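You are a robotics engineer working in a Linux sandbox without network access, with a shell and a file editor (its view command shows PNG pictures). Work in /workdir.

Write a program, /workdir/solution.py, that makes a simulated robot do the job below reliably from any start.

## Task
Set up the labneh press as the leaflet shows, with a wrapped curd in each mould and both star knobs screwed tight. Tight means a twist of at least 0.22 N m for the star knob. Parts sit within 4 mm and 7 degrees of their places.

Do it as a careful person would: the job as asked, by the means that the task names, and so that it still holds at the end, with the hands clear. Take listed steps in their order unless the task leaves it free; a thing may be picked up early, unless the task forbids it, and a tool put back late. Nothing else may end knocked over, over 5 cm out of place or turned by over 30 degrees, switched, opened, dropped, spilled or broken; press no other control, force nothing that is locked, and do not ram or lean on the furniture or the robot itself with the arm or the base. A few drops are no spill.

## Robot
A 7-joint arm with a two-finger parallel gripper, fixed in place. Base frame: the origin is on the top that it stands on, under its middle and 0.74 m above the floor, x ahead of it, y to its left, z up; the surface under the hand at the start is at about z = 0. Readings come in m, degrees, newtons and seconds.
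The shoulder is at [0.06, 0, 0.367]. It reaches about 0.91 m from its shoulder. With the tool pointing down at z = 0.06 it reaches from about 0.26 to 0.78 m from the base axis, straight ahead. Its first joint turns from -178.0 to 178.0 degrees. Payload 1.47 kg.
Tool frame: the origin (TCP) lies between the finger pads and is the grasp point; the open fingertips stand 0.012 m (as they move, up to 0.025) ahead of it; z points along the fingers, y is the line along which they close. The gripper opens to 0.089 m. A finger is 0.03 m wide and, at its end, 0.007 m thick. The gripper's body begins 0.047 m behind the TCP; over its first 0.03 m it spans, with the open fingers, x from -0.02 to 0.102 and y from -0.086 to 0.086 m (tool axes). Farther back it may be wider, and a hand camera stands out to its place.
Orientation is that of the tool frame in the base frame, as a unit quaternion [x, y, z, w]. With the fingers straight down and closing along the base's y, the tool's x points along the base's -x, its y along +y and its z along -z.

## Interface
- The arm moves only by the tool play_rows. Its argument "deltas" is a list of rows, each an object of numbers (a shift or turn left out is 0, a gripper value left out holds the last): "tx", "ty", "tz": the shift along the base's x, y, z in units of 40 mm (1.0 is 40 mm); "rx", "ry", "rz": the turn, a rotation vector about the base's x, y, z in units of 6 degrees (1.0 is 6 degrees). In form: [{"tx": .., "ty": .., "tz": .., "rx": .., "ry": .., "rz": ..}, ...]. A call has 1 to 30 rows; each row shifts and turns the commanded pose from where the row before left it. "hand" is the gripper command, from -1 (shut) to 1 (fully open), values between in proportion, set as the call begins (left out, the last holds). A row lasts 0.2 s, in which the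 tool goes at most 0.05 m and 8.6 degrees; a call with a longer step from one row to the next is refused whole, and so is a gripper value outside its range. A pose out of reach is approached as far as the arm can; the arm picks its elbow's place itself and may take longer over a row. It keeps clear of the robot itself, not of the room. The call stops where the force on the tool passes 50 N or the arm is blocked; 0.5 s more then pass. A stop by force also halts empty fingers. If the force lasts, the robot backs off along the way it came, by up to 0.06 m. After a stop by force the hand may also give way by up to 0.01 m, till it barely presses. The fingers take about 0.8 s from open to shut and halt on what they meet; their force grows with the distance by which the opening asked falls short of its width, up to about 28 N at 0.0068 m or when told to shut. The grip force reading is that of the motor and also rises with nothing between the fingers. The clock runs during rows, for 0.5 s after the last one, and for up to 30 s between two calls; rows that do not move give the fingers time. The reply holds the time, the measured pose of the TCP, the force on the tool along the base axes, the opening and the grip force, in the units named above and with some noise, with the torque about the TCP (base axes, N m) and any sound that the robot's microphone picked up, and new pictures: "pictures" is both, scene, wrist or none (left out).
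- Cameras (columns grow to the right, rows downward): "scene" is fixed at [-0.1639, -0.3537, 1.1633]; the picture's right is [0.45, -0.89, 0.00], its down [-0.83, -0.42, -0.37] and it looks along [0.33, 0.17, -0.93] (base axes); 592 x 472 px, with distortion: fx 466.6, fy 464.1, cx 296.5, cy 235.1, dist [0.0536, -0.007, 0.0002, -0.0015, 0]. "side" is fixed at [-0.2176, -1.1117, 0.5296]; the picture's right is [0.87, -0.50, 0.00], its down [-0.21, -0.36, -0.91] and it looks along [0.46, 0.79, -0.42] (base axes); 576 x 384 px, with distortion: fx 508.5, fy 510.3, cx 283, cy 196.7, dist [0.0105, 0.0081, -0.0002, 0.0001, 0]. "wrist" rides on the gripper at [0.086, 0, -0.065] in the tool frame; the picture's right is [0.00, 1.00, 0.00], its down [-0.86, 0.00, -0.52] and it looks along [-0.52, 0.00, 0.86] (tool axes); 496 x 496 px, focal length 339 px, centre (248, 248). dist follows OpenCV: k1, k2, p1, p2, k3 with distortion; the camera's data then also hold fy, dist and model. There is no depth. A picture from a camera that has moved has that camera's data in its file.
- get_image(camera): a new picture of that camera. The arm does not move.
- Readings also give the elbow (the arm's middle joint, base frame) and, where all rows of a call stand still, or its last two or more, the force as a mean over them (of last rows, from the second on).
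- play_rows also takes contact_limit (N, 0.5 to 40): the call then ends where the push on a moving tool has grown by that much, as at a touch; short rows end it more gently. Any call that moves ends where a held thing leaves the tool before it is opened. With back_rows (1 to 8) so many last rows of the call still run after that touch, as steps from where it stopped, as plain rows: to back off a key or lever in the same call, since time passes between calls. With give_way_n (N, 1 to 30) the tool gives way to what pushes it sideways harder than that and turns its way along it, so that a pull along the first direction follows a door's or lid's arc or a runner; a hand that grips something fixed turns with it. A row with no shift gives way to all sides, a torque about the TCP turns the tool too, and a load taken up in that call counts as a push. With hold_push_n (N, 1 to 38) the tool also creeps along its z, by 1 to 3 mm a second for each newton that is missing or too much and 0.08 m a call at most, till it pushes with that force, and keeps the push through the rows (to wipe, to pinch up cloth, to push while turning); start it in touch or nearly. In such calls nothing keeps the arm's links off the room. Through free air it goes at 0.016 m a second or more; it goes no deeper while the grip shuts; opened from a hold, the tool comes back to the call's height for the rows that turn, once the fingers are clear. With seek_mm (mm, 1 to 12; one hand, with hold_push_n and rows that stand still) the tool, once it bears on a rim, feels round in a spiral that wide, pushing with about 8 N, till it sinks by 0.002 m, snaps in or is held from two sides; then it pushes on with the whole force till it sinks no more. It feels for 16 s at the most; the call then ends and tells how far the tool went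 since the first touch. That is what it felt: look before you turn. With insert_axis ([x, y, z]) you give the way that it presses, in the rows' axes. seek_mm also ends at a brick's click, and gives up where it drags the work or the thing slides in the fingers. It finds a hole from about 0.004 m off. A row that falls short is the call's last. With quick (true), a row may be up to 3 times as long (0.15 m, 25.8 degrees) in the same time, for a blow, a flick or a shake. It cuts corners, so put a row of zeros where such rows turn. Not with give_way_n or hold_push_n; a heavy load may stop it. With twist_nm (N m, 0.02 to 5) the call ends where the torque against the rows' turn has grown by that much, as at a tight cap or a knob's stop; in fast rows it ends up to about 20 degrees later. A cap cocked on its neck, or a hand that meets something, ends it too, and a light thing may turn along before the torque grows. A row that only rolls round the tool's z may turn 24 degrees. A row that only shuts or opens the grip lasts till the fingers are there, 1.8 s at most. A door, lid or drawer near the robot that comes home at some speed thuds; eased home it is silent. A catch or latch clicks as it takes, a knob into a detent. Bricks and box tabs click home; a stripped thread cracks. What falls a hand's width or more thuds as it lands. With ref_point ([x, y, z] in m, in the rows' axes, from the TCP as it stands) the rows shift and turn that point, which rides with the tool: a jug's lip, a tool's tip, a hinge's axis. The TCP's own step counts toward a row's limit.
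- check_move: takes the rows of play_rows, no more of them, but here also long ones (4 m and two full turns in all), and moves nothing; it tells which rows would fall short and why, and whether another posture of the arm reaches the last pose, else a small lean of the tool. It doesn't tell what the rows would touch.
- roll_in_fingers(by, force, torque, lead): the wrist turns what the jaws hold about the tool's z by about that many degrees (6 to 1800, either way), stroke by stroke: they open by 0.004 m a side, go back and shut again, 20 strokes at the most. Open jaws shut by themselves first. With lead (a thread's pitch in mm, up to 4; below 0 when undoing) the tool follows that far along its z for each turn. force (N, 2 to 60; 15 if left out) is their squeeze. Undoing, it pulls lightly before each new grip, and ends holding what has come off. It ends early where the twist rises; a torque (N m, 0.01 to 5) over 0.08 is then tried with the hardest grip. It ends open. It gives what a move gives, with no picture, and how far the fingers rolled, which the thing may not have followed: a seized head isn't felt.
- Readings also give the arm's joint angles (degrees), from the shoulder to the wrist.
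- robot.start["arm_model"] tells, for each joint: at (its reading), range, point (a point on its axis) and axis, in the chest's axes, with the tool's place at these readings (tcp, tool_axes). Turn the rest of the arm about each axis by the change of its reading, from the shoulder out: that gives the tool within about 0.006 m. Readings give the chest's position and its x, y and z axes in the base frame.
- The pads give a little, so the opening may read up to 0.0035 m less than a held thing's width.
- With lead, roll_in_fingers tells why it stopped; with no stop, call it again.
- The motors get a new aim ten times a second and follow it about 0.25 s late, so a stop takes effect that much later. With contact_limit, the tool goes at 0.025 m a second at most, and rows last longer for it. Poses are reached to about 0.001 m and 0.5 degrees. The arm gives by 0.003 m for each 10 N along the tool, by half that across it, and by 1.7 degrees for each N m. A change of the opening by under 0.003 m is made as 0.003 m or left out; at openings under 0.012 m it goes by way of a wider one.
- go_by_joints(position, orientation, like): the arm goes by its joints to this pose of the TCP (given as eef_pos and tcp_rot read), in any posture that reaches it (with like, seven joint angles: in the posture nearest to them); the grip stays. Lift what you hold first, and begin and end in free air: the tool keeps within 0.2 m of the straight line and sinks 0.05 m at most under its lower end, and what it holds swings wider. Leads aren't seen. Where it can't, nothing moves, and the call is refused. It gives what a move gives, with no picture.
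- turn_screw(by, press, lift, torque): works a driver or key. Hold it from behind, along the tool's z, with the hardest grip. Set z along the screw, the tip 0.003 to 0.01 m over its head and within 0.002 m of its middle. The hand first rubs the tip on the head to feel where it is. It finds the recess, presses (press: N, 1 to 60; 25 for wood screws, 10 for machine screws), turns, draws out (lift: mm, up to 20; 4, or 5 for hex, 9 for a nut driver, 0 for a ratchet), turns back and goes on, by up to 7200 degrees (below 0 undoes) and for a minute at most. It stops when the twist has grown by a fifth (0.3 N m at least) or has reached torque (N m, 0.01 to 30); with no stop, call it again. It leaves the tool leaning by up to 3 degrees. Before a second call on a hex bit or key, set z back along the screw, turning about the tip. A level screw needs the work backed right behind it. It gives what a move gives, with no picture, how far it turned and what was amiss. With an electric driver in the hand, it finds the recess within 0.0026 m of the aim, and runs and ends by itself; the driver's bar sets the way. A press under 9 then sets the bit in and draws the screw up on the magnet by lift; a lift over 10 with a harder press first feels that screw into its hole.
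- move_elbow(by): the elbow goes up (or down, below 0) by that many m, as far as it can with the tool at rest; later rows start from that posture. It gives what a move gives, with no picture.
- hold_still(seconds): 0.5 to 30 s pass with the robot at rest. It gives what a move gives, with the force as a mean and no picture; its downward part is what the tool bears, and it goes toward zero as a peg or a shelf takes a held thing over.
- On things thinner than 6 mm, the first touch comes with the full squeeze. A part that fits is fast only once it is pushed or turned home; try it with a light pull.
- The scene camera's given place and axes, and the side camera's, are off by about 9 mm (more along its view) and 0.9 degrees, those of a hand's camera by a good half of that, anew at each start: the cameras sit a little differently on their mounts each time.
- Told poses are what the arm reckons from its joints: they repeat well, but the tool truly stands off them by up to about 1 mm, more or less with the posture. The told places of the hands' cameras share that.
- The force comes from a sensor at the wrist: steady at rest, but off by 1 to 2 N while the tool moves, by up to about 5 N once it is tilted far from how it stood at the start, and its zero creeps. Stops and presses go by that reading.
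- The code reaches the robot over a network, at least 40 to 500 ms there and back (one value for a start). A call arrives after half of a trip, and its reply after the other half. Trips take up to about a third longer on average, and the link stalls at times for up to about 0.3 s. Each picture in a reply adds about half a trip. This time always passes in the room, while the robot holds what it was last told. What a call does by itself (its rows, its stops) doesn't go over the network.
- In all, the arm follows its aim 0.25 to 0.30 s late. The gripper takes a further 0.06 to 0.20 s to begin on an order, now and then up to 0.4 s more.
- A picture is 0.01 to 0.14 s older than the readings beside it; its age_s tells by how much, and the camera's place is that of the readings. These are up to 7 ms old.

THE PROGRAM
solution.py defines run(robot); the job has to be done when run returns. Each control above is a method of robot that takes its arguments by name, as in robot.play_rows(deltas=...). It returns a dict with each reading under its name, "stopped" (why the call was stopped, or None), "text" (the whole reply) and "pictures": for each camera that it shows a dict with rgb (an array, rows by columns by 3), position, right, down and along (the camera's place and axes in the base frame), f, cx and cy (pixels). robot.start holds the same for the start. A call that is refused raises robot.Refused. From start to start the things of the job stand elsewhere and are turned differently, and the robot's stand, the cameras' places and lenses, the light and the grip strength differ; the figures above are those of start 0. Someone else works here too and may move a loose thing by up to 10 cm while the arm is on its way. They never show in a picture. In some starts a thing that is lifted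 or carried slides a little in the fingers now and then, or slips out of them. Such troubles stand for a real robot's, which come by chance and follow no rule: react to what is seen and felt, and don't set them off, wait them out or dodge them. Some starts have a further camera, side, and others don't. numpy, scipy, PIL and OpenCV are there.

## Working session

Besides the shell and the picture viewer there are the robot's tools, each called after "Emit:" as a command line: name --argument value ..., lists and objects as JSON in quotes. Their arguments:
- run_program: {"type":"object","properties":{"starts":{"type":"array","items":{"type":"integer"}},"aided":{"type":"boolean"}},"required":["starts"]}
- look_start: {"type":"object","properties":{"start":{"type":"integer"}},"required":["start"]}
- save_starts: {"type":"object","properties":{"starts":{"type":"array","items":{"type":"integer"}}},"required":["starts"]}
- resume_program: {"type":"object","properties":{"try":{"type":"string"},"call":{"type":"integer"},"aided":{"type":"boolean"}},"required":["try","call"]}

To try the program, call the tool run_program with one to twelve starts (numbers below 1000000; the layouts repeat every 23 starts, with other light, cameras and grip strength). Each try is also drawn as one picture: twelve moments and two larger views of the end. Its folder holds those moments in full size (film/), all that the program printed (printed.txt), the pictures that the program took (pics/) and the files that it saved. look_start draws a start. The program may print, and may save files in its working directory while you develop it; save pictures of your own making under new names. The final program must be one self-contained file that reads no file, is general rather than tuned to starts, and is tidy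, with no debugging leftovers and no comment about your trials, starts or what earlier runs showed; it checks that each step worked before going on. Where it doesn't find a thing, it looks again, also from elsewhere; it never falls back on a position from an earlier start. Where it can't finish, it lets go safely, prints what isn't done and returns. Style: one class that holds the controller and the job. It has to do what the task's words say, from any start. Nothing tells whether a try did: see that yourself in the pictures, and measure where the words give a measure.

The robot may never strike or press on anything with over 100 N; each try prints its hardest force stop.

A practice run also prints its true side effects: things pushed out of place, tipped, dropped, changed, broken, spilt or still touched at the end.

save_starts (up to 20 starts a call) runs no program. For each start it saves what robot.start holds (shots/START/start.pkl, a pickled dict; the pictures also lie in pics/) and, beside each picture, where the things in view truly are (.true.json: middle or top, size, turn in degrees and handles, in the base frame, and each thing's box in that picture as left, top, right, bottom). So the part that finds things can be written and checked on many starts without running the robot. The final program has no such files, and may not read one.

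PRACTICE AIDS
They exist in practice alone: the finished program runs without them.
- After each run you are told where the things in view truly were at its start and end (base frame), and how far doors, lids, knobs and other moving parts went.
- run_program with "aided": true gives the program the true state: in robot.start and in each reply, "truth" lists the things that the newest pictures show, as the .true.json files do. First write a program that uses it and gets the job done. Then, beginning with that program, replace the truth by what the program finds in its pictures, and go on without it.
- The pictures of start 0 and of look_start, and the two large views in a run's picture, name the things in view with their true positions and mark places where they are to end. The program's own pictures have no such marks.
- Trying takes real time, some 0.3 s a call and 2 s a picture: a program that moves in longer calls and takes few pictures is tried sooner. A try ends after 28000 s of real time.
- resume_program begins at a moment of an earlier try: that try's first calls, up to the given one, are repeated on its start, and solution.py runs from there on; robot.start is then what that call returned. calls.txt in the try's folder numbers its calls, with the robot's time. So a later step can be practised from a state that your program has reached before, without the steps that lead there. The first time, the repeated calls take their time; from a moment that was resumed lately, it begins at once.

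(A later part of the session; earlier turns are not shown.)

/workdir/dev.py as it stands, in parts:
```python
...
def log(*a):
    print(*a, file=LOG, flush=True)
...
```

Emit:
run_program --starts '[1,2,6,3]' --aided true

```text
start 1: the program ran to its end; ended at 2632 s after 1063 calls; force stops 0; side effects: none; picture: runs/018_start1/film.png
truly, at the start (base frame, m): press base middle [0.187, -0.199, 0.072], turned -96.0 degrees; whey tray middle [0.214, 0.09, 0.01], turned -93.0 degrees; press bar middle [0.302, 0.269, 0.009], turned -91.0 degrees; cheese mould middle [0.201, 0.423, 0.028], turned -165.0 degrees; wrapped curd middle [0.336, -0.022, 0.02], turned -67.0 degrees; wooden plunger middle [0.309, 0.079, 0.017], turned -163.0 degrees; thrust collar middle [0.3, -0.178, 0.005], turned 166.0 degrees; cheese mould middle [0.401, 0.145, 0.028], turned -26.0 degrees; wrapped curd middle [0.333, -0.44, 0.026], turned -129.0 degrees; wooden plunger middle [0.454, -0.004, 0.017], turned -169.0 degrees; thrust collar middle [0.389, -0.132, 0.005], turned -56.0 degrees; star knob middle [0.22, -0.552, 0.011], turned 32.0 degrees; star knob middle [0.091, -0.461, 0.011], turned -10.0 degrees; press leaflet middle [0.565, 0.362, 0.133], turned -92.0 degrees
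truly, at the end (base frame, m): press base middle [0.254, -0.206, 0.072], turned -129.0 degrees; whey tray middle [0.255, -0.206, 0.034], turned 51.0 degrees; press bar middle [0.255, -0.206, 0.116], turned 51.0 degrees; cheese mould middle [0.279, -0.176, 0.056], turned 38.0 degrees; wrapped curd middle [0.28, -0.178, 0.052], turned -151.0 degrees; wooden plunger middle [0.233, -0.236, 0.089], turned 85.0 degrees; thrust collar middle [0.191, -0.284, 0.128], turned 85.0 degrees; cheese mould middle [0.232, -0.236, 0.056], turned -151.0 degrees; wrapped curd middle [0.233, -0.236, 0.052], turned -167.0 degrees; wooden plunger middle [0.279, -0.176, 0.089], turned 105.0 degrees; thrust collar middle [0.317, -0.127, 0.132], turned 166.0 degrees; star knob middle [0.317, -0.127, 0.147], turned 172.0 degrees; star knob middle [0.192, -0.284, 0.144], turned -74.0 degrees; slate board middle [0.36, -0.354, 0.004], turned -84.0 degrees
Stopped because a knob is not to be seen. Not done: knob, tightening the knobs

start 2: the program ran to its end; ended at 1026 s after 890 calls; force stops 0; side effects: none; picture: runs/018_start2/film.png
truly, at the start (base frame, m): press base middle [0.126, -0.252, 0.072], turned -43.0 degrees; whey tray middle [0.444, -0.229, 0.01], turned 172.0 degrees; press bar middle [0.35, 0.325, 0.009], turned 64.0 degrees; cheese mould middle [0.157, 0.265, 0.028], turned -116.0 degrees; wrapped curd middle [0.289, -0.533, 0.02], turned -95.0 degrees; wooden plunger middle [0.317, -0.013, 0.017], turned 165.0 degrees; thrust collar middle [0.182, -0.456, 0.005], turned -60.0 degrees; cheese mould middle [0.411, -0.081, 0.028], turned -36.0 degrees; wrapped curd middle [0.433, -0.514, 0.02], turned -179.0 degrees; wooden plunger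 middle [0.401, 0.102, 0.017], turned -55.0 degrees; thrust collar middle [0.425, -0.401, 0.005], turned -83.0 degrees; star knob middle [0.435, -0.62, 0.011], turned -114.0 degrees; star knob middle [0.256, -0.455, 0.011], turned -152.0 degrees; slate board middle [0.35, -0.415, 0.004], turned -90.0 degrees
truly, at the end (base frame, m): press base middle [0.126, -0.252, 0.072], turned -43.0 degrees; whey tray middle [0.126, -0.253, 0.034], turned 137.0 degrees; press bar middle [0.126, -0.251, 0.115], turned -43.0 degrees; cheese mould middle [0.154, -0.279, 0.056], turned 80.0 degrees; wrapped curd middle [0.1, -0.227, 0.052], turned -108.0 degrees; wooden plunger middle [0.153, -0.28, 0.089], turned 92.0 degrees; thrust collar middle [0.199, -0.32, 0.129], turned -58.0 degrees; cheese mould middle [0.099, -0.227, 0.056], turned -94.0 degrees; wrapped curd middle [0.154, -0.28, 0.052], turned 166.0 degrees; wooden plunger middle [0.098, -0.227, 0.089], turned 171.0 degrees; thrust collar middle [0.076, -0.451, 0.005], turned -167.0 degrees; star knob middle [0.435, -0.62, 0.011], turned -114.0 degrees; star knob middle [0.256, -0.455, 0.011], turned -152.0 degrees; slate board middle [0.35, -0.415, 0.004], turned -90.0 degrees
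Stopped because the place for the collar is out of reach. Not done: collar, knob, tightening the knobs

start 6: the program ran to its end; ended at 1773 s after 723 calls; force stops 0; side effects: none; picture: runs/018_start6/film.png
truly, at the start (base frame, m): press base middle [0.451, 0.022, 0.072], turned -8.0 degrees; whey tray middle [0.189, 0.273, 0.01], turned -82.0 degrees; press bar middle [0.289, 0.346, 0.009], turned -90.0 degrees; cheese mould middle [0.373, 0.516, 0.028], turned 100.0 degrees; wrapped curd middle [0.187, -0.235, 0.02], turned 13.0 degrees; wooden plunger middle [0.332, 0.166, 0.017], turned 156.0 degrees; thrust collar middle [0.514, -0.243, 0.005], turned -169.0 degrees; cheese mould middle [0.366, 0.325, 0.028], turned 75.0 degrees; wrapped curd middle [0.495, -0.159, 0.02], turned -171.0 degrees; wooden plunger middle [0.223, 0.481, 0.017], turned 55.0 degrees; thrust collar middle [0.201, -0.038, 0.005], turned -175.0 degrees; star knob middle [0.199, 0.087, 0.011], turned 85.0 degrees; star knob middle [0.366, -0.406, 0.011], turned 169.0 degrees; slate board middle [0.35, -0.215, 0.004], turned -90.0 degrees
truly, at the end (base frame, m): press base middle [0.451, 0.022, 0.072], turned -8.0 degrees; whey tray middle [0.45, 0.021, 0.034], turned 172.0 degrees; press bar middle [0.451, 0.022, 0.116], turned 172.0 degrees; cheese mould middle [0.488, 0.016, 0.056], turned 79.0 degrees; wrapped curd middle [0.414, 0.023, 0.052], turned 84.0 degrees; wooden plunger middle [0.414, 0.026, 0.089], turned 133.0 degrees; thrust collar middle [0.351, 0.035, 0.132], turned -53.0 degrees; cheese mould middle [0.413, 0.025, 0.056], turned 39.0 degrees; wrapped curd middle [0.488, 0.015, 0.052], turned -140.0 degrees; wooden plunger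 middle [0.488, 0.016, 0.089], turned -5.0 degrees; thrust collar middle [0.55, 0.009, 0.128], turned -157.0 degrees; star knob middle [0.352, 0.035, 0.147], turned 127.0 degrees; star knob middle [0.55, 0.009, 0.144], turned 130.0 degrees; slate board middle [0.35, -0.215, 0.004], turned -90.0 degrees; press leaflet middle [0.553, 0.374, 0.133], turned -86.0 degrees

start 3: the program ran to its end; ended at 2002 s after 973 calls; force stops 0; side effects: none; picture: runs/018_start3/film.png
truly, at the start (base frame, m): press base middle [0.231, 0.098, 0.072], turned -68.0 degrees; whey tray middle [0.509, 0.025, 0.01], turned -56.0 degrees; press bar middle [0.618, 0.433, 0.009], turned 38.0 degrees; cheese mould middle [0.756, 0.311, 0.028], turned -26.0 degrees; wrapped curd middle [0.419, -0.282, 0.02], turned -102.0 degrees; wooden plunger middle [0.584, 0.216, 0.017], turned -45.0 degrees; thrust collar middle [0.412, -0.18, 0.005], turned -128.0 degrees; cheese mould middle [0.477, 0.23, 0.028], turned 115.0 degrees; wrapped curd middle [0.242, -0.236, 0.025], turned 47.0 degrees; wooden plunger middle [0.702, 0.179, 0.017], turned -56.0 degrees; thrust collar middle [0.357, -0.249, 0.005], turned -72.0 degrees; star knob middle [0.45, -0.104, 0.011], turned 26.0 degrees; star knob middle [0.007, -0.194, 0.011], turned -91.0 degrees
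truly, at the end (base frame, m): press base middle [0.231, 0.098, 0.072], turned -68.0 degrees; whey tray middle [0.231, 0.099, 0.034], turned 112.0 degrees; press bar middle [0.618, 0.433, 0.009], turned 38.0 degrees; cheese mould middle [0.744, -0.199, 0.028], turned -54.0 degrees; wrapped curd middle [0.419, -0.282, 0.02], turned -102.0 degrees; wooden plunger middle [0.584, 0.216, 0.017], turned -45.0 degrees; thrust collar middle [0.412, -0.18, 0.005], turned -128.0 degrees; cheese mould middle [0.217, 0.135, 0.056], turned 153.0 degrees; wrapped curd middle [0.242, -0.236, 0.025], turned 47.0 degrees; wooden plunger middle [0.702, 0.179, 0.017], turned -56.0 degrees; thrust collar middle [0.357, -0.249, 0.005], turned -72.0 degrees; star knob middle [0.45, -0.104, 0.011], turned 26.0 degrees; star knob middle [0.007, -0.194, 0.011], turned -91.0 degrees; press leaflet middle [0.915, 0.142, 0.133], turned -137.0 degrees
Stopped because the mould is out of reach. Not done: mould, curd, plunger, bar, collar, knob, tightening the knobs
```

```bash
cd /workdir; for i in 1 2 3 6; do echo "--- $i"; grep -n 'TROUBLE\|====\|   truth' runs/018_start$i/log.txt | cut -c1-170 | head -40; done
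```

```text
--- 1
63:==== install tray state 47
99:==== install mould state 70
135:==== install mould state 93
168:==== install curd state 112
207:==== install curd state 138
240:TROUBLE the curd has slipped from the fingers
241:   truth [([0.193, -0.16, 0.053], 0), ([0.503, -0.235, 0.021], 0)] tool [ 0.5018 -0.2348  0.0461]
281:TROUBLE the curd is not in the fingers
282:   truth [([0.193, -0.16, 0.053], 0), ([0.503, -0.235, 0.02], 0)] tool [ 0.5022 -0.234   0.0473]
340:==== install plunger state 239
373:==== install plunger state 258
404:==== install bar state 275
443:==== install collar state 297
480:==== install collar state 318
543:TROUBLE the place for the collar is out of reach
544:   truth [([0.175, -0.298, 0.129], 0), ([0.376, -0.336, 0.406], 56)] tool [ 0.3719 -0.3201  0.417 ]
615:TROUBLE the collar has shifted or slipped from the fingers
616:   truth [([0.175, -0.298, 0.129], 0), ([0.198, -0.099, 0.17], 0)] tool [ 0.1967 -0.0987  0.192 ]
683:==== install knob state 496
803:==== install knob state 599
829:TROUBLE the knob has shifted or slipped from the fingers
830:   truth [([0.206, -0.105, 0.189], 10), ([0.176, -0.299, 0.144], 0)] tool [ 0.2088 -0.107   0.2085]
1082:TROUBLE a knob does not go down its rod
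1083:   truth [([0.19, -0.097, 0.147], 0), ([0.175, -0.297, 0.144], 0)] tool [ 0.19   -0.0971  0.1674]
1115:TROUBLE the knob does not come up freely
1116:   truth [([0.189, -0.095, 0.147], 0), ([0.175, -0.295, 0.144], 0)] tool [ 0.1891 -0.0953  0.1672]
1125:TROUBLE the knob has slipped from the fingers
1126:   truth [([0.305, -0.127, 0.147], 0), ([0.197, -0.295, 0.144], 0)] tool [ 0.3432 -0.1249  0.2061]
--- 2
67:==== install tray state 51
104:==== install mould state 75
138:==== install mould state 95
171:==== install curd state 114
207:==== install curd state 136
243:==== install plunger state 158
274:==== install plunger state 175
307:==== install bar state 194
346:==== install collar state 217
379:==== install collar state 235
441:TROUBLE the place for the collar is out of reach
442:   truth [([0.199, -0.32, 0.129], 0), ([-0.041, -0.453, 0.412], 56)] tool [-0.0286 -0.4379  0.4236]
525:TROUBLE the place for the collar is out of reach
526:   truth [([0.199, -0.32, 0.129], 0), ([-0.041, -0.452, 0.411], 57)] tool [-0.0291 -0.4378  0.4236]
609:TROUBLE the place for the collar is out of reach
610:   truth [([0.199, -0.32, 0.129], 0), ([-0.042, -0.452, 0.411], 56)] tool [-0.0301 -0.4381  0.4232]
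693:TROUBLE the place for the collar is out of reach
694:   truth [([0.199, -0.32, 0.129], 0), ([-0.042, -0.452, 0.411], 56)] tool [-0.0302 -0.4374  0.4229]
777:TROUBLE the place for the collar is out of reach
778:   truth [([0.199, -0.32, 0.129], 0), ([-0.041, -0.451, 0.412], 56)] tool [-0.0296 -0.4371  0.4245]
861:TROUBLE the place for the collar is out of reach
862:   truth [([0.199, -0.32, 0.129], 0), ([-0.041, -0.454, 0.413], 56)] tool [-0.0292 -0.4386  0.4241]
945:TROUBLE the place for the collar is out of reach
946:   truth [([0.199, -0.32, 0.129], 0), ([-0.041, -0.452, 0.411], 56)] tool [-0.0296 -0.4376  0.4231]
1029:TROUBLE the place for the collar is out of reach
--- 3
54:==== install tray state 38
78:TROUBLE the arm was stopped: stopped in row 1: the arm was blocked (arm near the robot's body); the commanded pose is now the measured one
79:   truth [([0.231, 0.099, 0.065], 1)] tool [0.2686 0.115  0.0908]
135:==== install mould state 90
168:==== install mould state 109
297:TROUBLE the mould has slipped from the fingers
298:   truth [([0.595, 0.058, 0.028], 0), ([0.217, 0.135, 0.056], 0)] tool [0.5547 0.0736 0.0817]
445:TROUBLE the mould does not stand upright
446:   truth [([0.557, 0.068, 0.028], 0), ([0.217, 0.135, 0.056], 0)] tool [0.5439 0.0745 0.0949]
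605:TROUBLE the mould does not stand upright
606:   truth [([0.556, 0.069, 0.028], 0), ([0.217, 0.135, 0.056], 0)] tool [0.5436 0.0763 0.0945]
765:TROUBLE the mould does not stand upright
766:   truth [([0.556, 0.069, 0.028], 0), ([0.217, 0.135, 0.056], 0)] tool [0.5434 0.076  0.0946]
925:TROUBLE the mould does not stand upright
926:   truth [([0.557, 0.07, 0.028], 0), ([0.217, 0.135, 0.056], 0)] tool [0.5442 0.0761 0.0947]
1082:TROUBLE the mould does not stand upright
1083:   truth [([0.556, 0.069, 0.028], 180), ([0.217, 0.135, 0.056], 0)] tool [0.5445 0.0768 0.0991]
1165:TROUBLE the mould has slipped from the fingers
1166:   truth [([0.673, -0.082, 0.029], 90), ([0.217, 0.135, 0.056], 0)] tool [0.5462 0.0756 0.0794]
1220:TROUBLE the mould is out of reach
--- 6
69:==== install tray state 53
101:==== install mould state 71
134:==== install mould state 90
171:==== install curd state 114
188:TROUBLE the place for the curd is out of reach
189:   truth [([0.187, -0.235, 0.02], 0), ([0.494, -0.16, 0.064], 0)] tool [ 0.4953 -0.1594  0.0909]
234:==== install curd state 155
261:TROUBLE the curd has slipped from the fingers
262:   truth [([0.414, 0.023, 0.053], 0), ([0.221, -0.369, 0.089], 1)] tool [ 0.2208 -0.369   0.1206]
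324:==== install plunger state 226
355:==== install plunger state 243
388:==== install bar state 262
421:==== install collar state 281
491:==== install collar state 331
524:==== install knob state 350
637:==== install knob state 443
682:TROUBLE the knob is not where it was
683:   truth [([0.279, 0.276, 0.011], 0), ([0.55, 0.008, 0.144], 0)] tool [0.3122 0.2434 0.0912]
922:TROUBLE a knob does not go down its rod
923:   truth [([0.352, 0.035, 0.147], 0), ([0.55, 0.009, 0.144], 0)] tool [0.3514 0.0356 0.1672]
```

```bash
cd /workdir && cat > lg.sh <<'E'
#!/bin/bash
# lg.sh run from to : compact log lines
sed -n "$2,$3p" runs/$1/log.txt | sed -E "s/'joints allow': \[[^]]*\],? ?//; s/, 'stopped in r': '[^']*'//; s/\{\} *$//; s/\{'position': .*'like': \[([^]]*)\].*\}( \[)/GO\2/; s/'pictures': 'wrist'/pic/; s/'contact_limit'/cl/; s/'hand': (-?[0-9]\.[0-9]{0,2})[0-9]*/hand \1/; s/([0-9]\.[0-9]{4})[0-9]+/\1/g; s/, / /g; s/ +/ /g; s/'force': 25 'torque': 0.34 'lead': 1.25//" | cut -c1-${4:-190}
E
chmod +x lg.sh; ./lg.sh 018_start2 394 442 230
```

```text
 #246 check row 20 21 (row 20: the arm would meet the robot's body; short by 0.007 m and 0.0 degrees; another posture of the arm reaches the last pose)
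 #247 check row 19 20 (row 19: the arm would meet the robot's body; short by 0.007 m and 0.0 degrees; another posture of the arm reaches the last pose)
 #248 check row 22 23 (row 22: the arm would meet the robot's body; short by 0.006 m and 0.0 degrees; another posture of the arm reaches the last pose)
 #249 check row 19 20 (row 19: the arm would meet the robot's body; short by 0.007 m and 0.0 degrees; another posture of the arm reaches the last pose)
 #250 check row 26 (row 26: the arm would meet the robot's body; short by 0.053 m and 0.0 degrees; another posture of the arm reaches the last pose)
 #251 check row 19 20 (row 19: the arm would meet the robot's body; short by 0.007 m and 0.0 degrees; another posture of the arm reaches the last pose)
 #252 check row 28 (row 28: the arm would meet the robot's body; short by 0.053 m and 0.0 degrees; another posture of the arm reaches the last pose)
 #253 check row 19 20 (row 19: the arm would meet the robot's body; short by 0.004 m and 0.0 degrees; another posture of the arm reaches the last pose)
 #254 check row 16 (row 16: the arm would meet the robot's body; short by 0.053 m and 0.0 degrees; another posture of the arm reaches the last pose)
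 #256 t480 play20 [0.0499 -0.2695 0.2699] F [-0.4 -0.5 0.1] g 0.0218 21.0 q [-89 -38 -2 160 -2 58 2] 
 #257 t481 go_b0 GO [0.0494 -0.2724 0.2795] F [-0.6 -0.5 0.4] g 0.0218 20.9 q [-91 -38 -2 158 -1 60 1] 
 #258 t482 play2 [0.0494 -0.2724 0.2794] F [-0.6 -0.5 0.1] g 0.0218 21.4 q [-91 -38 -2 158 -1 60 1] 
 #259 check row 5 6 (row 5: the arm would meet the robot's body; short by 0.006 m and 0.0 degrees; another posture of the arm reaches the last pose)
 #260 check row 5 6 (row 5: the arm would meet the robot's body; short by 0.004 m and 0.0 degrees; another posture of the arm reaches the last pose)
 #261 check row 5 6 (row 5: the arm would meet the robot's body; short by 0.006 m and 0.0 degrees; another posture of the arm reaches the last pose)
 #262 check row 7 (row 7: the arm would meet the robot's body; short by 0.051 m and 0.0 degrees; another posture of the arm reaches the last pose)
 #263 check row 7 8 (row 7: the arm would meet the robot's body; short by 0.006 m and 0.0 degrees; another posture of the arm reaches the last pose)
 #264 check row 9 (row 9: the arm would meet the robot's body; short by 0.052 m and 0.0 degrees; another posture of the arm reaches the last pose)
 #265 check row 9 10 (row 9: the arm would meet the robot's body; short by 0.006 m and 0.0 degrees; another posture of the arm reaches the last pose)
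 #266 check row 12 (row 12: the arm would meet the robot's body; short by 0.052 m and 0.0 degrees; another posture of the arm reaches the last pose)
 #267 check row 12 13 (row 12: the arm would meet the robot's body; short by 0.006 m and 0.0 degrees; another posture of the arm reaches the last pose)
 #268 check row 14 (row 14: the arm would meet the robot's body; short by 0.052 m and 0.0 degrees; another posture of the arm reaches the last pose)
 #270 t485 play4 [0.05 -0.2693 0.2701] F [-0.2 -0.6 0.3] g 0.0218 21.1 q [-90 -38 -2 160 -1 58 1] 
 #274 t487 play2 [0.05 -0.2693 0.2702] F [-0.2 -0.4 0.1] g 0.0218 20.3 q [-90 -38 -2 160 -1 58 1] 
 #275 check row 5 6 (row 5: the arm would meet the robot's body; short by 0.006 m and 0.0 degrees; another posture of the arm reaches the last pose)
 #276 check row 6 (row 6: the arm would meet the robot's body; short by 0.051 m and 0.0 degrees; another posture of the arm reaches the last pose)
 #277 check row 5 6 (row 5: the arm would meet the robot's body; short by 0.006 m and 0.0 degrees; another posture of the arm reaches the last pose)
 #278 check row 7 (row 7: the arm would meet the robot's body; short by 0.051 m and 0.0 degrees; another posture of the arm reaches the last pose)
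 #279 check row 7 8 (row 7: the arm would meet the robot's body; short by 0.005 m and 0.0 degrees; another posture of the arm reaches the last pose)
 #280 check row 9 (row 9: the arm would meet the robot's body; short by 0.052 m and 0.0 degrees; another posture of the arm reaches the last pose)
 #281 check row 11 (row 11: the arm would meet the robot's body; short by 0.053 m and 0.0 degrees; another posture of the arm reaches the last pose)
 #282 check row 12 (row 12: the arm would meet the robot's body; short by 0.052 m and 0.0 degrees; another posture of the arm reaches the last pose)
 #283 check row 12 13 (row 12: the arm would meet the robot's body; short by 0.005 m and 0.0 degrees; another posture of the arm reaches the last pose)
 #284 check row 14 (row 14: the arm would meet the robot's body; short by 0.053 m and 0.0 degrees; another posture of the arm reaches the last pose)
 #286 t490 play4 [0.0503 -0.2702 0.2701] F [0.0 -0.4 0.4] g 0.0218 20.6 q [-90 -38 -2 159 -1 58 1] 
 #287 t492 go_b0 GO [-0.0286 -0.4379 0.4237] F [-1.7 -1.7 -0.6] g 0.0218 21.0 q [-120 -35 21 152 -50 19 47] 
 #290 t493 play2 [-0.0286 -0.4379 0.4236] F [-1.8 -1.3 -0.7] g 0.0218 20.8 q [-120 -35 21 151 -50 19 47] 
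 #291 check row 12 13 (row 12: the arm would meet the robot's body; short by 0.006 m and 0.0 degrees; another posture of the arm reaches the last pose)
 #292 check row 12 13 (row 12: the arm would meet the robot's body; short by 0.005 m and 0.0 degrees; another posture of the arm reaches the last pose)
 #293 check row 15 16 (row 15: the arm would meet the robot's body; short by 0.005 m and 0.0 degrees; another posture of the arm reaches the last pose)
 #294 check row 15 (row 15: the arm would meet the robot's body; short by 0.053 m and 0.0 degrees; another posture of the arm reaches the last pose)
 #295 check row 17 18 (row 17: the arm would meet the robot's body; short by 0.006 m and 0.0 degrees; another posture of the arm reaches the last pose)
 #296 check row 17 (row 17: the arm would meet the robot's body; short by 0.053 m and 0.0 degrees; another posture of the arm reaches the last pose)
 #297 check row 19 20 (row 19: the arm would meet the robot's body; short by 0.006 m and 0.0 degrees; another posture of the arm reaches the last pose)
 #298 check row 20 (row 20: the arm would meet the robot's body; short by 0.053 m and 0.0 degrees; another posture of the arm reaches the last pose)
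 #299 check row 21 22 (row 21: the arm would meet the robot's body; short by 0.006 m and 0.0 degrees; another posture of the arm reaches the last pose)
 #300 check row 22 (row 22: the arm would meet the robot's body; short by 0.051 m and 0.0 degrees; another posture of the arm reaches the last pose)
TROUBLE the place for the collar is out of reach
 truth [([0.199 -0.32 0.129] 0) ([-0.041 -0.453 0.412] 56)] tool [-0.0286 -0.4379 0.4236]
```

```bash
cd /workdir && ./lg.sh 018_start6 171 190; echo; ./lg.sh 018_start6 700 800 | grep -v 'play[0-9]* \[\|hand'
```

```text
==== install curd state 114
 #116 t261 play11 [0.4949 -0.1588 0.1072] F [0.2 0.2 -0.3] g 0.0695 0.1 q [8 25 -27 129 23 30 -22] 
 #117 t262 play1 {hand 0.53} [0.495 -0.1588 0.1073] F [0.6 0.1 -0.5] g 0.0695 0.0 q [8 25 -27 129 23 30 -22] 
 #118 t263 play1 {pic} [0.495 -0.1588 0.1073] F [0.4 0.3 -0.4] g 0.0695 0.0 q [8 25 -27 129 23 30 -22] 
view 30
hover curd [ 0.4952 -0.1589 -0. ] yaw -0.0 tilt 0.0 q 0.64 err [ 0.2 0.1 -0. ] true tilt 0 yaw -171.0
 #119 t265 play4 [0.4949 -0.1589 0.1032] F [-0.4 0.3 -0.2] g 0.0695 0.1 q [8 25 -27 129 24 30 -22] 
 #120 t269 play15 {cl: 6} [0.4947 -0.159 0.0461] F [-0.1 0.2 -0.1] g 0.0695 0.1 q [4 34 -21 127 32 23 -28] 
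 #121 t270 play1 {hand 0.15} [0.4956 -0.1591 0.0462] F [0.1 -0.1 -0.1] g 0.0515 0.1 q [5 35 -22 127 31 23 -28] 
 #122 t272 play1 {hand 0.08} [0.4955 -0.1591 0.0461] F [0.2 0.2 -0.1] g 0.049 0.1 q [5 35 -22 127 31 23 -28] 
 #123 t274 play1 {hand 0.01} [0.4956 -0.1591 0.0465] F [0.0 0.0 1.0] g 0.0454 1.2 q [5 35 -22 127 31 23 -28] 
 #124 t275 play1 {hand -0.05} [0.4956 -0.1589 0.0467] F [0.0 0.1 1.0] g 0.0425 3.2 q [5 35 -22 127 31 23 -27] 
 #125 t276 play1 {pic} [0.4957 -0.1589 0.0467] F [-0.2 0.1 1.0] g 0.0425 2.7 q [5 35 -22 127 31 23 -27] 
view 31
held curd [ 0.4937 -0.1583 -0.001 ] yaw 0.2 tilt 0.8 q 0.92 err [-1. 0.7 -1. ] true tilt 0 yaw -171.0
 bias [-2.23 -0.32 1.56] [-0. -0.7 -0.03]
 #126 t280 play13 {cl: 12} [0.4953 -0.1594 0.0909] F [0.0 0.3 -1.0] g 0.0425 2.5 q [9 28 -27 129 26 28 -23] 
TROUBLE the place for the curd is out of reach
 truth [([0.187 -0.235 0.02] 0) ([0.494 -0.16 0.064] 0)] tool [ 0.4953 -0.1594 0.0909]
 #128 t283 play4 [0.4953 -0.1594 0.0909] F [-0.1 0.3 -1.0] g 0.0425 2.5 q [9 28 -27 129 26 28 -23] 

 #497 t1155 play1 {pic} [0.3322 0.2626 0.1751] F [-0.6 0.9 -0.2] g 0.0889 0.1 q [-39 -12 84 147 21 36 47] 
view 95
 #500 t1163 play1 {pic} [0.2468 0.3223 0.1727] F [-0.1 0.7 -0.1] g 0.0889 0.0 q [-4 -5 65 148 8 34 -68] 
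view 96
study knob [0.2788 0.2766 0. ] yaw 11.3 tilt 0.0 q 0.59 err [-0.2 0.6 0. ] true tilt 0 yaw 41.0
 #503 t1174 go_b0 GO [0.2288 0.2137 0.2786] F [-0.6 0.8 0.2] g 0.0889 0.0 q [51 -38 1 158 1 60 0] 
 #508 t1182 play1 {pic} [0.2787 0.2763 0.0905] F [-0.5 0.7 0.2] g 0.0554 0.1 q [51 11 0 153 0 16 -20] 
view 97
hover knob [0.2787 0.2766 0. ] yaw 11.0 tilt 0.0 q 0.55 err [-0.3 0.6 0. ] true tilt 0 yaw 41.0
 #510 t1188 play15 {cl: 6} [0.2791 0.277 0.031] F [-0.5 1.0 0.1] g 0.0554 0.1 q [51 24 0 150 -1 6 -18] 
 #512 t1190 play1 {pic} [0.2791 0.277 0.0311] F [-0.4 1.0 0.0] g 0.0356 27.8 q [51 24 0 150 -1 6 -18] 
view 98
held knob [0.2796 0.2787 0.0017] yaw 11.0 tilt 0.3 q 0.59 err [0.6 2.8 1.7] true tilt 0 yaw 41.0
 bias [ 2.27 -0.06 -1.64] [ 0. -0.03 -0.03]
 #513 t1194 play13 {cl: 12} [0.2788 0.2767 0.0756] F [-0.7 0.9 -0.4] g 0.0356 28.0 q [51 14 1 152 -1 14 -18] 
 #516 t1200 play1 {pic} [0.3515 0.0361 0.1955] F [-0.3 1.1 0.0] g 0.0356 28.5 q [23 -23 -18 162 -11 40 7] 
view 99
 supports 0.55 0.64 0.64
held knob [0.3502 0.036 0.1637] yaw -51.9 tilt 0.6 q 0.64 err [-0.9 0. -1.3] true tilt 0 yaw -22.0
 slide [-1.05 -0.08 0.81] [ 0. 0.49 -0.02]
host base [ 0.451 0.0226 -0.0005] yaw 172.5 tilt 0.0 q 0.98 err [ 0. 0.6 -0. ] true tilt 0 yaw -8.0
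 host change [ 0.49 -0.02 0.03] 0.98
 #520 t1207 play8 {cl: 5} [0.3524 0.0352 0.1731] F [-0.5 1.0 1.0] g 0.0356 27.7 q [24 -17 -19 163 -10 35 6] {'stopped': 'stopped in row 4: the force on the tool changed by as much as was ask
 contact True [ 0.19 -0.4 0.61]
 #523 t1212 play1 {pic} [0.3521 0.0355 0.2063] F [-0.4 0.8 -0.1] g 0.0472 0.0 q [23 -24 -18 161 -10 43 7] 
view 100
placed knob [0.3515 0.0355 0.1415] yaw -51.9 tilt 0.0 q 0.48 err [-0.5 0.5 -0.5] true tilt 0 yaw -22.0
 placed change [-0.34 -0.1 0. ]
 #527 t1219 play1 {pic} [0.3514 0.0354 0.2025] F [-0.1 1.1 -0.1] g 0.0551 0.1 q [33 -25 -28 162 -17 42 -48] 
view 101
knob knob [0.3518 0.0357 0.1423] yaw -52.0 tilt 0.0 q 0.85 err [-0.2 0.7 0.3] true tilt 0 yaw -22.0
 #528 t1222 play9 {cl: 6} [0.3517 0.0351 0.1736] F [-0.6 0.9 0.4] g 0.0551 0.0 q [33 -19 -30 163 -17 35 -49] 
 #532 t1236 roll0 {'by': 180.0 } [0.3513 0.0344 0.1725] F [-0.6 1.0 0.4] g 0.0526 0.0 q [-4 -17 12 164 6 34 114] {'fingers roll': 180.0 'strokes': 2}
 #536 t1250 roll0 {'by': 180.0 } [0.3512 0.0341 0.1719] F [-0.5 1.3 0.1] g 0.0526 0.0 q [-9 -18 18 164 10 34 112] {'fingers roll': 180.0 'strokes': 2}
 #540 t1266 roll0 {'by': 180.0 } [0.3516 0.0349 0.1712] F [-0.2 0.6 0.3] g 0.0526 0.1 q [-10 -18 19 164 10 34 111] {'fingers roll': 180.0 'strokes': 2}
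 #546 t1284 roll0 {'by': 180.0 } [0.3514 0.0341 0.1709] F [-0.2 1.2 0.1] g 0.0533 0.1 q [-10 -18 19 164 10 34 111] {'fingers roll': 180.0 'strokes': 2}
 #550 t1299 roll0 {'by': 180.0 } [0.3518 0.0347 0.1701] F [-0.4 0.8 0.0] g 0.0526 0.0 q [-11 -17 20 164 11 33 111] {'fingers roll': 180.0 'strokes': 2}
 #555 t1316 roll0 {'by': 180.0 } [0.3508 0.0342 0.1698] F [-0.5 1.0 -0.3] g 0.0536 0.0 q [-11 -18 20 164 11 33 111] {'fingers roll': 180.0 'strokes': 2}
 #561 t1335 roll0 {'by': 180.0 } [0.352 0.0335 0.1682] F [-0.3 1.2 0.0] g 0.0526 0.1 q [-12 -17 20 164 11 33 111] {'fingers roll': 180.0 'strokes': 2}
 #564 t1341 play1 {pic} [0.352 0.0339 0.1682] F [-0.5 1.0 -0.2] g 0.0551 0.1 q [15 -16 -9 163 -5 33 -57] 
view 102
knob knob [0.3517 0.0357 0.1382] yaw 127.2 tilt 0.0 q 0.81 err [-0.3 0.7 0.2] true tilt 0 yaw 157.0
 #568 t1346 play1 {pic} [0.3518 0.0355 0.1993] F [-0.3 0.7 -0.3] g 0.0551 0.0 q [15 -22 -9 162 -5 40 -56] 
view 103
knob knob [0.3518 0.0358 0.1381] yaw 127.3 tilt 0.0 q 0.90 err [-0.2 0.8 0.1] true tilt 0 yaw 157.0
 #569 t1349 play10 {cl: 6} [0.3519 0.0354 0.1693] F [-0.5 1.2 0.0] g 0.0551 0.1 q [15 -16 -9 164 -5 33 -57] 
 #573 t1363 roll0 {'by': 180.0 } [0.3515 0.0343 0.1688] F [-0.4 1.1 -0.1] g 0.0533 0.0 q [-12 -17 21 163 11 33 111] {'fingers roll': 180.0 'strokes': 2}
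 #578 t1382 roll0 {'by': 180.0 } [0.3516 0.0349 0.1673] F [-0.8 1.2 -0.2] g 0.0526 0.0 q [-12 -17 21 164 12 32 111] {'fingers roll': 180.0 'strokes': 2}
```

```bash
cd /workdir && grep -n 'REFUSED\|go_b' runs/017_start2/log.txt | sed -E "s/\{'position.*'like': (\[[^]]*\]).*\} \[/\1 [/; s/([0-9]\.[0-9])[0-9]+,/\1,/g" | cut -c1-260 | head -20; echo; ./lg.sh 018_start6 560 922 | grep 'roll0\|^knob' | sed -E 's/F \[[^]]*\]//; s/fingers roll/r/; s/the twist at the wrist rose to the torque asked for/TW/; s/yaw.*q /q /; s/true tilt.*//' | cut -c1-150 | awk 'NR>6' | grep -v "'r': 180" | head -40
```

```text
4:  #6 t10 go_b0 [-92.0, -38.0, 0.0, 158.0, 0.0, 60.0, 0.0] [0.0, -0.2, 0.2791] F [0.1, -0.2, 0.3] g 0.036 0.0 q [-91, -38, -1, 158, -1, 60, 0] 
5:REFUSED [-61. -36. -24. 151.  48.  19. -45.] it found no way there; nothing moved
6:  #8 t14 go_b0 [-31.7, -33.9, -46.8, 143.3, 96.4, -21.2, -91.16666666666666] [0.0, -0.4, 0.3749] F [-1.0, -1.7, -0.5] g 0.036 0.1 q [-31, -34, -47, 144, 94, -22, -88] 
7:  #9 t16 go_b0 [-2.0, -32.0, -70.0, 136.0, 145.0, -61.9, -137.0] [0.0, -0.2, 0.2692] F [-0.2, 0.2, 0.2] g 0.036 0.0 q [-1, -34, -70, 137, 143, -63, -134] 
20:  #24 t24 go_b0 [-30.2, -35.9, -46.8, 143.2, 95.4, -22.0, -89.86666666666667] [0.0, -0.4, 0.3838] F [-0.7, -1.4, -1.3] g 0.036 0.0 q [-30, -36, -47, 143, 97, -22, -91] 
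21:REFUSED [-61. -37. -23. 151.  48.  19. -45.] it found no way there; nothing moved
22:  #26 t27 go_b0 [-92.0, -38.0, 0.0, 158.0, 0.0, 60.0, 0.0] [0.0, -0.2, 0.2792] F [-0.5, 0.1, -0.1] g 0.036 0.0 q [-90, -38, -2, 158, -1, 60, 1] 
23:  #27 t29 go_b0 [-113.6, -36.1, 22.3, 150.7, -49.1, 19.4, 46.33333333333333] [0.0, -0.4, 0.4322] F [-1.8, -0.9, -0.6] g 0.036 0.0 q [-113, -36, 22, 150, -50, 20, 47] 
24:  #28 t31 go_b0 [-136.8, -34.0, 46.1, 143.3, -97.0, -21.2, 91.66666666666666] [0.1, -0.4, 0.3758] F [0.0, -1.8, -1.4] g 0.036 0.1 q [-135, -33, 45, 143, -100, -20, 94] 
25:  #29 t32 go_b0 [-160.0, -32.0, 70.0, 136.0, -145.0, -61.9, 137.0] [0.1, -0.2, 0.269] F [-0.8, 0.1, 0.2] g 0.036 0.0 q [-160, -33, 70, 136, -144, -62, 136] 
38:  #44 t41 go_b0 [-138.2, -34.6, 46.7, 143.1, -96.5, -21.2, 91.06666666666666] [0.1, -0.4, 0.3793] F [-0.9, -1.8, -0.9] g 0.036 0.0 q [-137, -33, 46, 143, -98, -20, 91] 
39:  #45 t43 go_b0 [-115.1, -36.3, 23.3, 150.5, -48.2, 19.3, 45.53333333333333] [0.0, -0.4, 0.4336] F [-1.3, -1.5, -0.5] g 0.036 0.1 q [-114, -36, 22, 150, -50, 20, 46] 
40:  #46 t44 go_b0 [-92.0, -38.0, 0.0, 158.0, 0.0, 60.0, 0.0] [0.0, -0.2, 0.2791] F [-0.4, -0.7, 0.4] g 0.036 0.0 q [-91, -38, -1, 158, -1, 60, 1] 
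67:  #56 t65 go_b0 [-126.7, -55.5, 28.1, 156.1, 26.5, 74.2, -24.05] [0.0, -0.2, 0.3214] F [-0.3, -0.1, 0.1] g 0.036 0.1 q [-130, -57, 31, 156, 29, 76, -27] 
68:  #57 t66 go_b0 [-92.0, -38.0, 0.0, 158.0, 0.0, 60.0, 0.0] [0.0, -0.2, 0.279] F [-0.2, 0.3, -0.1] g 0.036 0.0 q [-91, -38, -1, 158, 0, 60, 1] 

knob knob [0.5498 0.0096 0.1371] q 0.80 err [-0.2 0.6 0.1] 
knob knob [0.5498 0.0096 0.137 ] q 0.88 err [-0.2 0.6 0. ] 
 #440 t1030 roll0 {'by': 73.5976 } [0.5506 0.0094 0.1645]  g 0.0526 0.1 q [-5 18 6 124 -3 38 -35] {'r': 74.0 'strokes': 2}
knob knob [0.5497 0.0095 0.1337] q 0.80 err [-0.3 1.5 0.7] 
knob knob [0.3518 0.0357 0.1423] q 0.85 err [-0.2 0.7 0.3] 
knob knob [0.3517 0.0357 0.1382] q 0.81 err [-0.3 0.7 0.2] 
knob knob [0.3518 0.0358 0.1381] q 0.90 err [-0.2 0.8 0.1] 
 #583 t1403 roll0 {'by': 180.0 } [0.3521 0.0358 0.1678]  g 0.0515 0.2 q [13 -16 -7 164 -3 32 -45] {'stopped': 'TW' 'fingers 
knob knob [0.3518 0.0359 0.1369] q 0.83 err [-0.2 0.9 -0.1] 
knob knob [0.3516 0.036 0.1373] q 0.92 err [-0.4 1. 0.3] 
 #595 t1434 roll0 {'by': 180.0 } [0.3522 0.0357 0.1674]  g 0.0526 0.0 q [13 -16 -6 164 -3 32 -42] {'stopped': 'TW' 'fingers r
knob knob [0.3518 0.0359 0.1371] q 0.78 err [-0.2 0.9 0.1] 
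knob knob [0.3513 0.0356 0.1369] q 0.89 err [-0.7 0.6 -0.1] 
 #605 t1463 roll0 {'by': 180.0 } [0.3516 0.0357 0.1674]  g 0.0526 0.1 q [21 -16 -16 164 -8 33 -93] {'stopped': 'TW' 'fingers
knob knob [0.3512 0.0356 0.137 ] q 0.83 err [-0.8 0.6 -0. ] 
knob knob [0.351 0.0356 0.1367] q 0.87 err [-1. 0.6 -0.3] 
 #617 t1494 roll0 {'by': 180.0 } [0.3513 0.036 0.1667]  g 0.0526 0.0 q [21 -16 -16 164 -7 32 -90] {'stopped': 'TW' 'fingers 
knob knob [0.3509 0.0357 0.1367] q 0.83 err [-1.1 0.7 -0.3] 
knob knob [0.3511 0.0357 0.1368] q 0.89 err [-0.9 0.7 -0.2] 
 #629 t1525 roll0 {'by': 180.0 } [0.3516 0.0348 0.1673]  g 0.0533 0.0 q [20 -16 -14 164 -8 33 -85] {'stopped': 'TW' 'fingers 
knob knob [0.3511 0.0356 0.1369] q 0.84 err [-0.9 0.6 -0.1] 
knob knob [0.3513 0.0357 0.1369] q 0.88 err [-0.7 0.7 -0.1] 
 #639 t1552 roll0 {'by': 180.0 } [0.3515 0.0356 0.1672]  g 0.0526 0.0 q [19 -16 -14 164 -7 33 -83] {'stopped': 'TW' 'fingers
knob knob [0.3511 0.0357 0.1369] q 0.82 err [-0.9 0.7 0.9] 
knob knob [0.351 0.0356 0.137 ] q 0.89 err [-1. 0.6 1. ] 
 #651 t1582 roll0 {'by': 180.0 } [0.3517 0.0362 0.1672]  g 0.0533 0.1 q [19 -16 -13 163 -6 33 -81] {'stopped': 'TW' 'fingers
knob knob [0.3513 0.0356 0.1369] q 0.83 err [-0.7 0.6 0.9] 
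knob knob [0.351 0.0356 0.137 ] q 0.86 err [-1. 0.6 1. ] 
 #661 t1609 roll0 {'by': 180.0 } [0.3513 0.0358 0.1674]  g 0.0526 0.1 q [18 -16 -12 164 -6 32 -78] {'stopped': 'TW' 'fingers 
knob knob [0.351 0.0356 0.1369] q 0.82 err [-1. 0.6 0.9] 
knob knob [0.3511 0.0357 0.1371] q 0.83 err [-0.9 0.7 1.1] 
 #671 t1636 roll0 {'by': 180.0 } [0.3516 0.0354 0.1675]  g 0.0533 0.1 q [18 -16 -12 164 -6 33 -77] {'stopped': 'TW' 'fingers
knob knob [0.3511 0.0358 0.137 ] q 0.81 err [-0.9 0.8 1. ] 
```

```bash
cd /workdir && ./lg.sh 018_start1 803 1000 | grep -v 'check\|^view\|hand ' | sed -E 's/fingers roll/r/; s/the twist at the wrist rose to the torque asked for/TW/; s/ g 0\.0[0-9]+ [0-9.]+//' | cut -c1-170 | sed -n '8,75p'
```

```text
held knob [ 0.224 -0.5512 0.0023] yaw 2.5 tilt 0.1 q 0.69 err [ 2.1 -0.2 2.3] true tilt 0 yaw 31.0
 bias [ 2.12 -1.15 -2.08] [ 0. -0.05 0.01]
 #608 t1302 play13 {cl: 12} [0.2217 -0.5513 0.0757] F [0.4 -0.4 -0.8] q [-47 46 -30 101 33 41 -37] {'stops so far': 1}
 #610 t1309 play22 [0.1978 -0.0985 0.1964] F [0.5 -0.4 -0.8] q [-7 -75 -42 181 -42 75 30] {'stops so far': 1}
 #611 t1310 play1 {pic} [0.1978 -0.0985 0.1963] F [0.6 -0.3 -0.8] q [-7 -75 -42 181 -42 75 30] {'stops so far': 1}
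 supports 0.25 0.25 0.5
held knob [ 0.192 -0.0943 0.1517] yaw 23.9 tilt 10.0 q 0.48 err [ -6.5 4.8 -14.5] true tilt 0 yaw 45.0
 slide [-6.27 0.15 13.68] [-0. 10.26 0. ]
 #613 t1313 play5 [0.2088 -0.1071 0.2085] F [0.3 -0.4 -0.9] q [6 -58 -46 170 -36 74 31] {'stops so far': 1}
 #614 t1314 play1 {pic} [0.2088 -0.107 0.2085] F [0.2 -0.3 -0.9] q [6 -58 -46 170 -36 74 31] {'stops so far': 1}
 supports 0.0 0.0 0.0
held knob [ 0.1967 -0.0987 0.1658] yaw 24.8 tilt 0.0 q 0.00 err [ -9.3 6.3 -12.2] true tilt 10 yaw 46.0
 slide [0. 0. 0.] [ 0. -0. 0.]
TROUBLE the knob has shifted or slipped from the fingers
 truth [([0.206 -0.105 0.189] 10) ([0.176 -0.299 0.144] 0)] tool [ 0.2088 -0.107 0.2085]
 #616 t1317 play4 [0.2088 -0.107 0.2085] F [0.3 -0.4 -1.1] q [6 -58 -46 170 -36 74 31] {'stops so far': 1}
 #617 t1320 play7 {cl: 12} [0.2083 -0.1063 0.2283] F [-0.2 -0.3 -0.8] q [6 -60 -42 168 -33 78 31] {'stops so far': 1}
 #618 t1321 play1 {pic} [0.2083 -0.1062 0.2282] F [-0.2 -0.3 -0.8] q [6 -60 -42 168 -33 78 31] {'stops so far': 1}
 supports 0.0 0.0 0.0
held knob [ 0.1962 -0.0978 0.1855] yaw 24.8 tilt 0.0 q 0.00 err [ -8.8 6.2 -12.5] true tilt 10 yaw 46.0
 slide [-0. -0. -0.] [-0. 0. 0.]
 #620 t1328 play13 [0.411 -0.101 0.0834] F [0.3 0.0 -0.8] q [108 -30 -128 139 -40 40 28] {'stops so far': 1}
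 #621 t1333 play20 {cl: 4} [0.411 -0.0995 0.0339] F [0.1 0.0 -0.7] q [115 -38 -138 136 -50 36 35] {'stops so far': 1}
 #623 t1337 play7 [0.411 -0.0993 0.0935] F [0.2 -0.2 -0.8] q [106 -28 -126 139 -38 41 27] {'stops so far': 1}
 #625 t1340 play10 [0.3193 -0.0743 0.2695] F [0.4 -0.2 -0.9] q [29 -50 -41 158 -33 68 29] {'stops so far': 1}
 #626 t1342 go_b0 GO [0.3218 -0.075 0.279] F [0.0 -0.2 -0.5] q [-16 -38 0 158 0 60 1] {'stops so far': 1}
 #627 t1344 play2 [0.3218 -0.075 0.2793] F [0.0 -0.1 -0.4] q [-16 -38 0 158 0 60 1] {'stops so far': 1}
 #629 t1347 play8 [0.3675 -0.0869 0.1774] F [0.4 -0.2 -0.5] q [-25 -17 2 181 -18 -14 12] {'stops so far': 1}
 #630 t1348 play1 {pic} [0.3674 -0.0869 0.1773] F [0.4 -0.4 -0.4] q [-25 -17 2 181 -18 -14 12] {'stops so far': 1}
 #632 t1353 play18 [0.4021 -0.1528 0.1694] F [-0.3 -0.2 -0.6] q [-19 -1 -5 148 0 33 62] {'stops so far': 1}
 #633 t1354 play1 {pic} [0.4021 -0.1528 0.1694] F [-0.1 -0.3 -0.7] q [-19 -1 -5 148 0 33 62] {'stops so far': 1}
 #635 t1361 play23 [0.4287 -0.0501 0.1694] F [0.6 -0.3 -0.2] q [-8 -2 1 148 0 33 -62] {'stops so far': 1}
 #636 t1362 play1 {pic} [0.4287 -0.0501 0.1694] F [0.6 -0.2 -0.1] q [-8 -2 1 148 0 33 -62] {'stops so far': 1}
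study knob [ 0.4046 -0.0967 0. ] yaw 35.9 tilt 0.0 q 0.60 err [ 0.6 0.3 -0. ] true tilt 0 yaw 65.0
 #638 t1372 play16 [0.4048 -0.0962 0.0914] F [0.1 -0.4 -0.6] q [-8 12 -7 152 3 17 7] {'stops so far': 1}
 #640 t1375 play1 {pic} [0.4047 -0.0962 0.0913] F [0.1 -0.1 -0.5] q [-8 12 -7 152 3 17 7] {'stops so far': 1}
hover knob [ 0.4044 -0.0955 0. ] yaw 35.7 tilt 0.0 q 0.58 err [0.4 1.5 0. ] true tilt 0 yaw 65.0
 #641 t1377 play4 [0.4043 -0.0953 0.0858] F [-0.1 -0.4 -0.4] q [-9 12 -6 152 5 16 5] {'stops so far': 1}
 #642 t1381 play15 {cl: 6} [0.4044 -0.0954 0.031] F [0.2 -0.2 -0.4] q [-12 25 -2 150 9 6 2] {'stops so far': 1}
 #644 t1384 play1 {pic} [0.4045 -0.0954 0.0311] F [0.3 -0.1 0.1] q [-12 25 -2 150 9 6 2] {'stops so far': 1}
held knob [ 0.4056 -0.0943 0.0013] yaw 35.6 tilt 1.0 q 0.66 err [0.8 1.5 1.3] true tilt 0 yaw 65.0
 bias [ 0.62 -1.25 -1.23] [-0. -0.82 -0.02]
 #645 t1388 play13 {cl: 12} [0.404 -0.096 0.0757] F [0.5 -0.1 -1.0] q [-10 15 -5 152 6 14 4] {'stops so far': 1}
 #647 t1393 play13 [0.1966 -0.0982 0.1965] F [0.1 -0.6 -0.8] q [-4 -78 -45 181 -45 78 32] {'stops so far': 1}
 #648 t1394 play1 {pic} [0.1966 -0.0981 0.1964] F [0.2 -0.6 -0.7] q [-4 -78 -45 181 -45 77 32] {'stops so far': 1}
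 supports 0.43 0.52 0.52
held knob [ 0.1965 -0.0982 0.1651] yaw 24.7 tilt 0.7 q 0.52 err [-0.6 0.9 -0.9] true tilt 1 yaw 54.0
 slide [0.01 0.04 0.24] [-0. 0.82 0.04]
host base [ 0.1887 -0.198 0.0003] yaw 84.1 tilt 0.0 q 0.92 err [1.7 1. 0.8] true tilt 0 yaw -96.0
 host change [ 2.01 -0.17 0.04] 0.92
 #649 t1396 play4 [0.1993 -0.098 0.1802] F [0.2 -0.1 -0.8] q [2 -82 -57 181 -57 81 39] {'stops so far': 1}
 #650 t1398 play4 [0.1985 -0.0987 0.1801] F [0.1 -0.2 -1.1] q [2 -82 -57 181 -57 82 38] {'stops so far': 1}
 #651 t1399 play4 [0.1994 -0.0983 0.181] F [0.2 -0.2 -1.1] q [2 -82 -56 181 -57 82 39] {'stops so far': 1}
 #652 t1401 play9 {cl: 5} [0.198 -0.099 0.1733] F [-1.4 -0.8 -0.9] q [4 -86 -62 181 -63 85 41] {'stopped': 'stopped in row 5: the force on the tool changed by as much as 
 contact True [-0.92 -0.49 -0.01]
 #654 t1405 play5 [0.1989 -0.0983 0.2065] F [0.5 -0.4 -0.3] q [8 -89 -53 178 -53 91 42] {'stops so far': 1}
 #655 t1406 play1 {pic} [0.1988 -0.0983 0.2064] F [0.4 -0.2 -0.2] q [8 -89 -53 178 -53 91 42] {'stops so far': 1}
placed knob [ 0.1988 -0.0979 0.1423] yaw 24.4 tilt 0.0 q 0.49 err [0.8 1.1 0.3] true tilt 0 yaw 54.0
 placed change [-0.19 0.6 0. ]
 #658 t1414 play21 [0.199 -0.0986 0.2028] F [0.4 0.0 -0.6] q [16 -100 -60 176 -60 102 -71] {'stops so far': 1}
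 #659 t1415 play1 {pic} [0.199 -0.0986 0.2028] F [0.5 0.0 -0.5] q [16 -100 -60 176 -60 102 -71] {'stops so far': 1}
knob knob [ 0.1974 -0.0982 0.1446] yaw 25.1 tilt 0.0 q 0.79 err [-0.6 0.8 2.6] true tilt 0 yaw 54.0
 #660 t1418 play9 {cl: 6} [0.1972 -0.0974 0.1754] F [0.6 -0.3 -0.3] q [11 -99 -68 180 -68 99 -75] {'stops so far': 1}
 #661 t1420 play4 [0.1972 -0.0984 0.1753] F [0.6 -0.2 -0.3] q [10 -100 -69 180 -69 100 -75] {'stops so far': 1}
 #662 t1429 roll0 {'by': 180.0 } [0.1982 -0.0995 0.1748] F [0.2 -0.3 -0.7] q [0 -79 -57 182 -57 78 96] {'stops so far': 1 'r': 180.0 'strokes': 2}
 #664 t1433 play10 [0.1985 -0.0993 0.175] F [0.4 -0.3 -0.3] q [11 -99 -69 180 -69 99 -73] {'stops so far': 1}
 #665 t1435 play4 [0.1972 -0.099 0.1748] F [0.6 -0.5 -0.5] q [10 -100 -69 180 -69 100 -74] {'stops so far': 1}
 #666 t1437 play4 [0.1976 -0.0974 0.1748] F [0.7 -0.8 -0.5] q [11 -99 -69 180 -69 100 -74] {'stops so far': 1}
```

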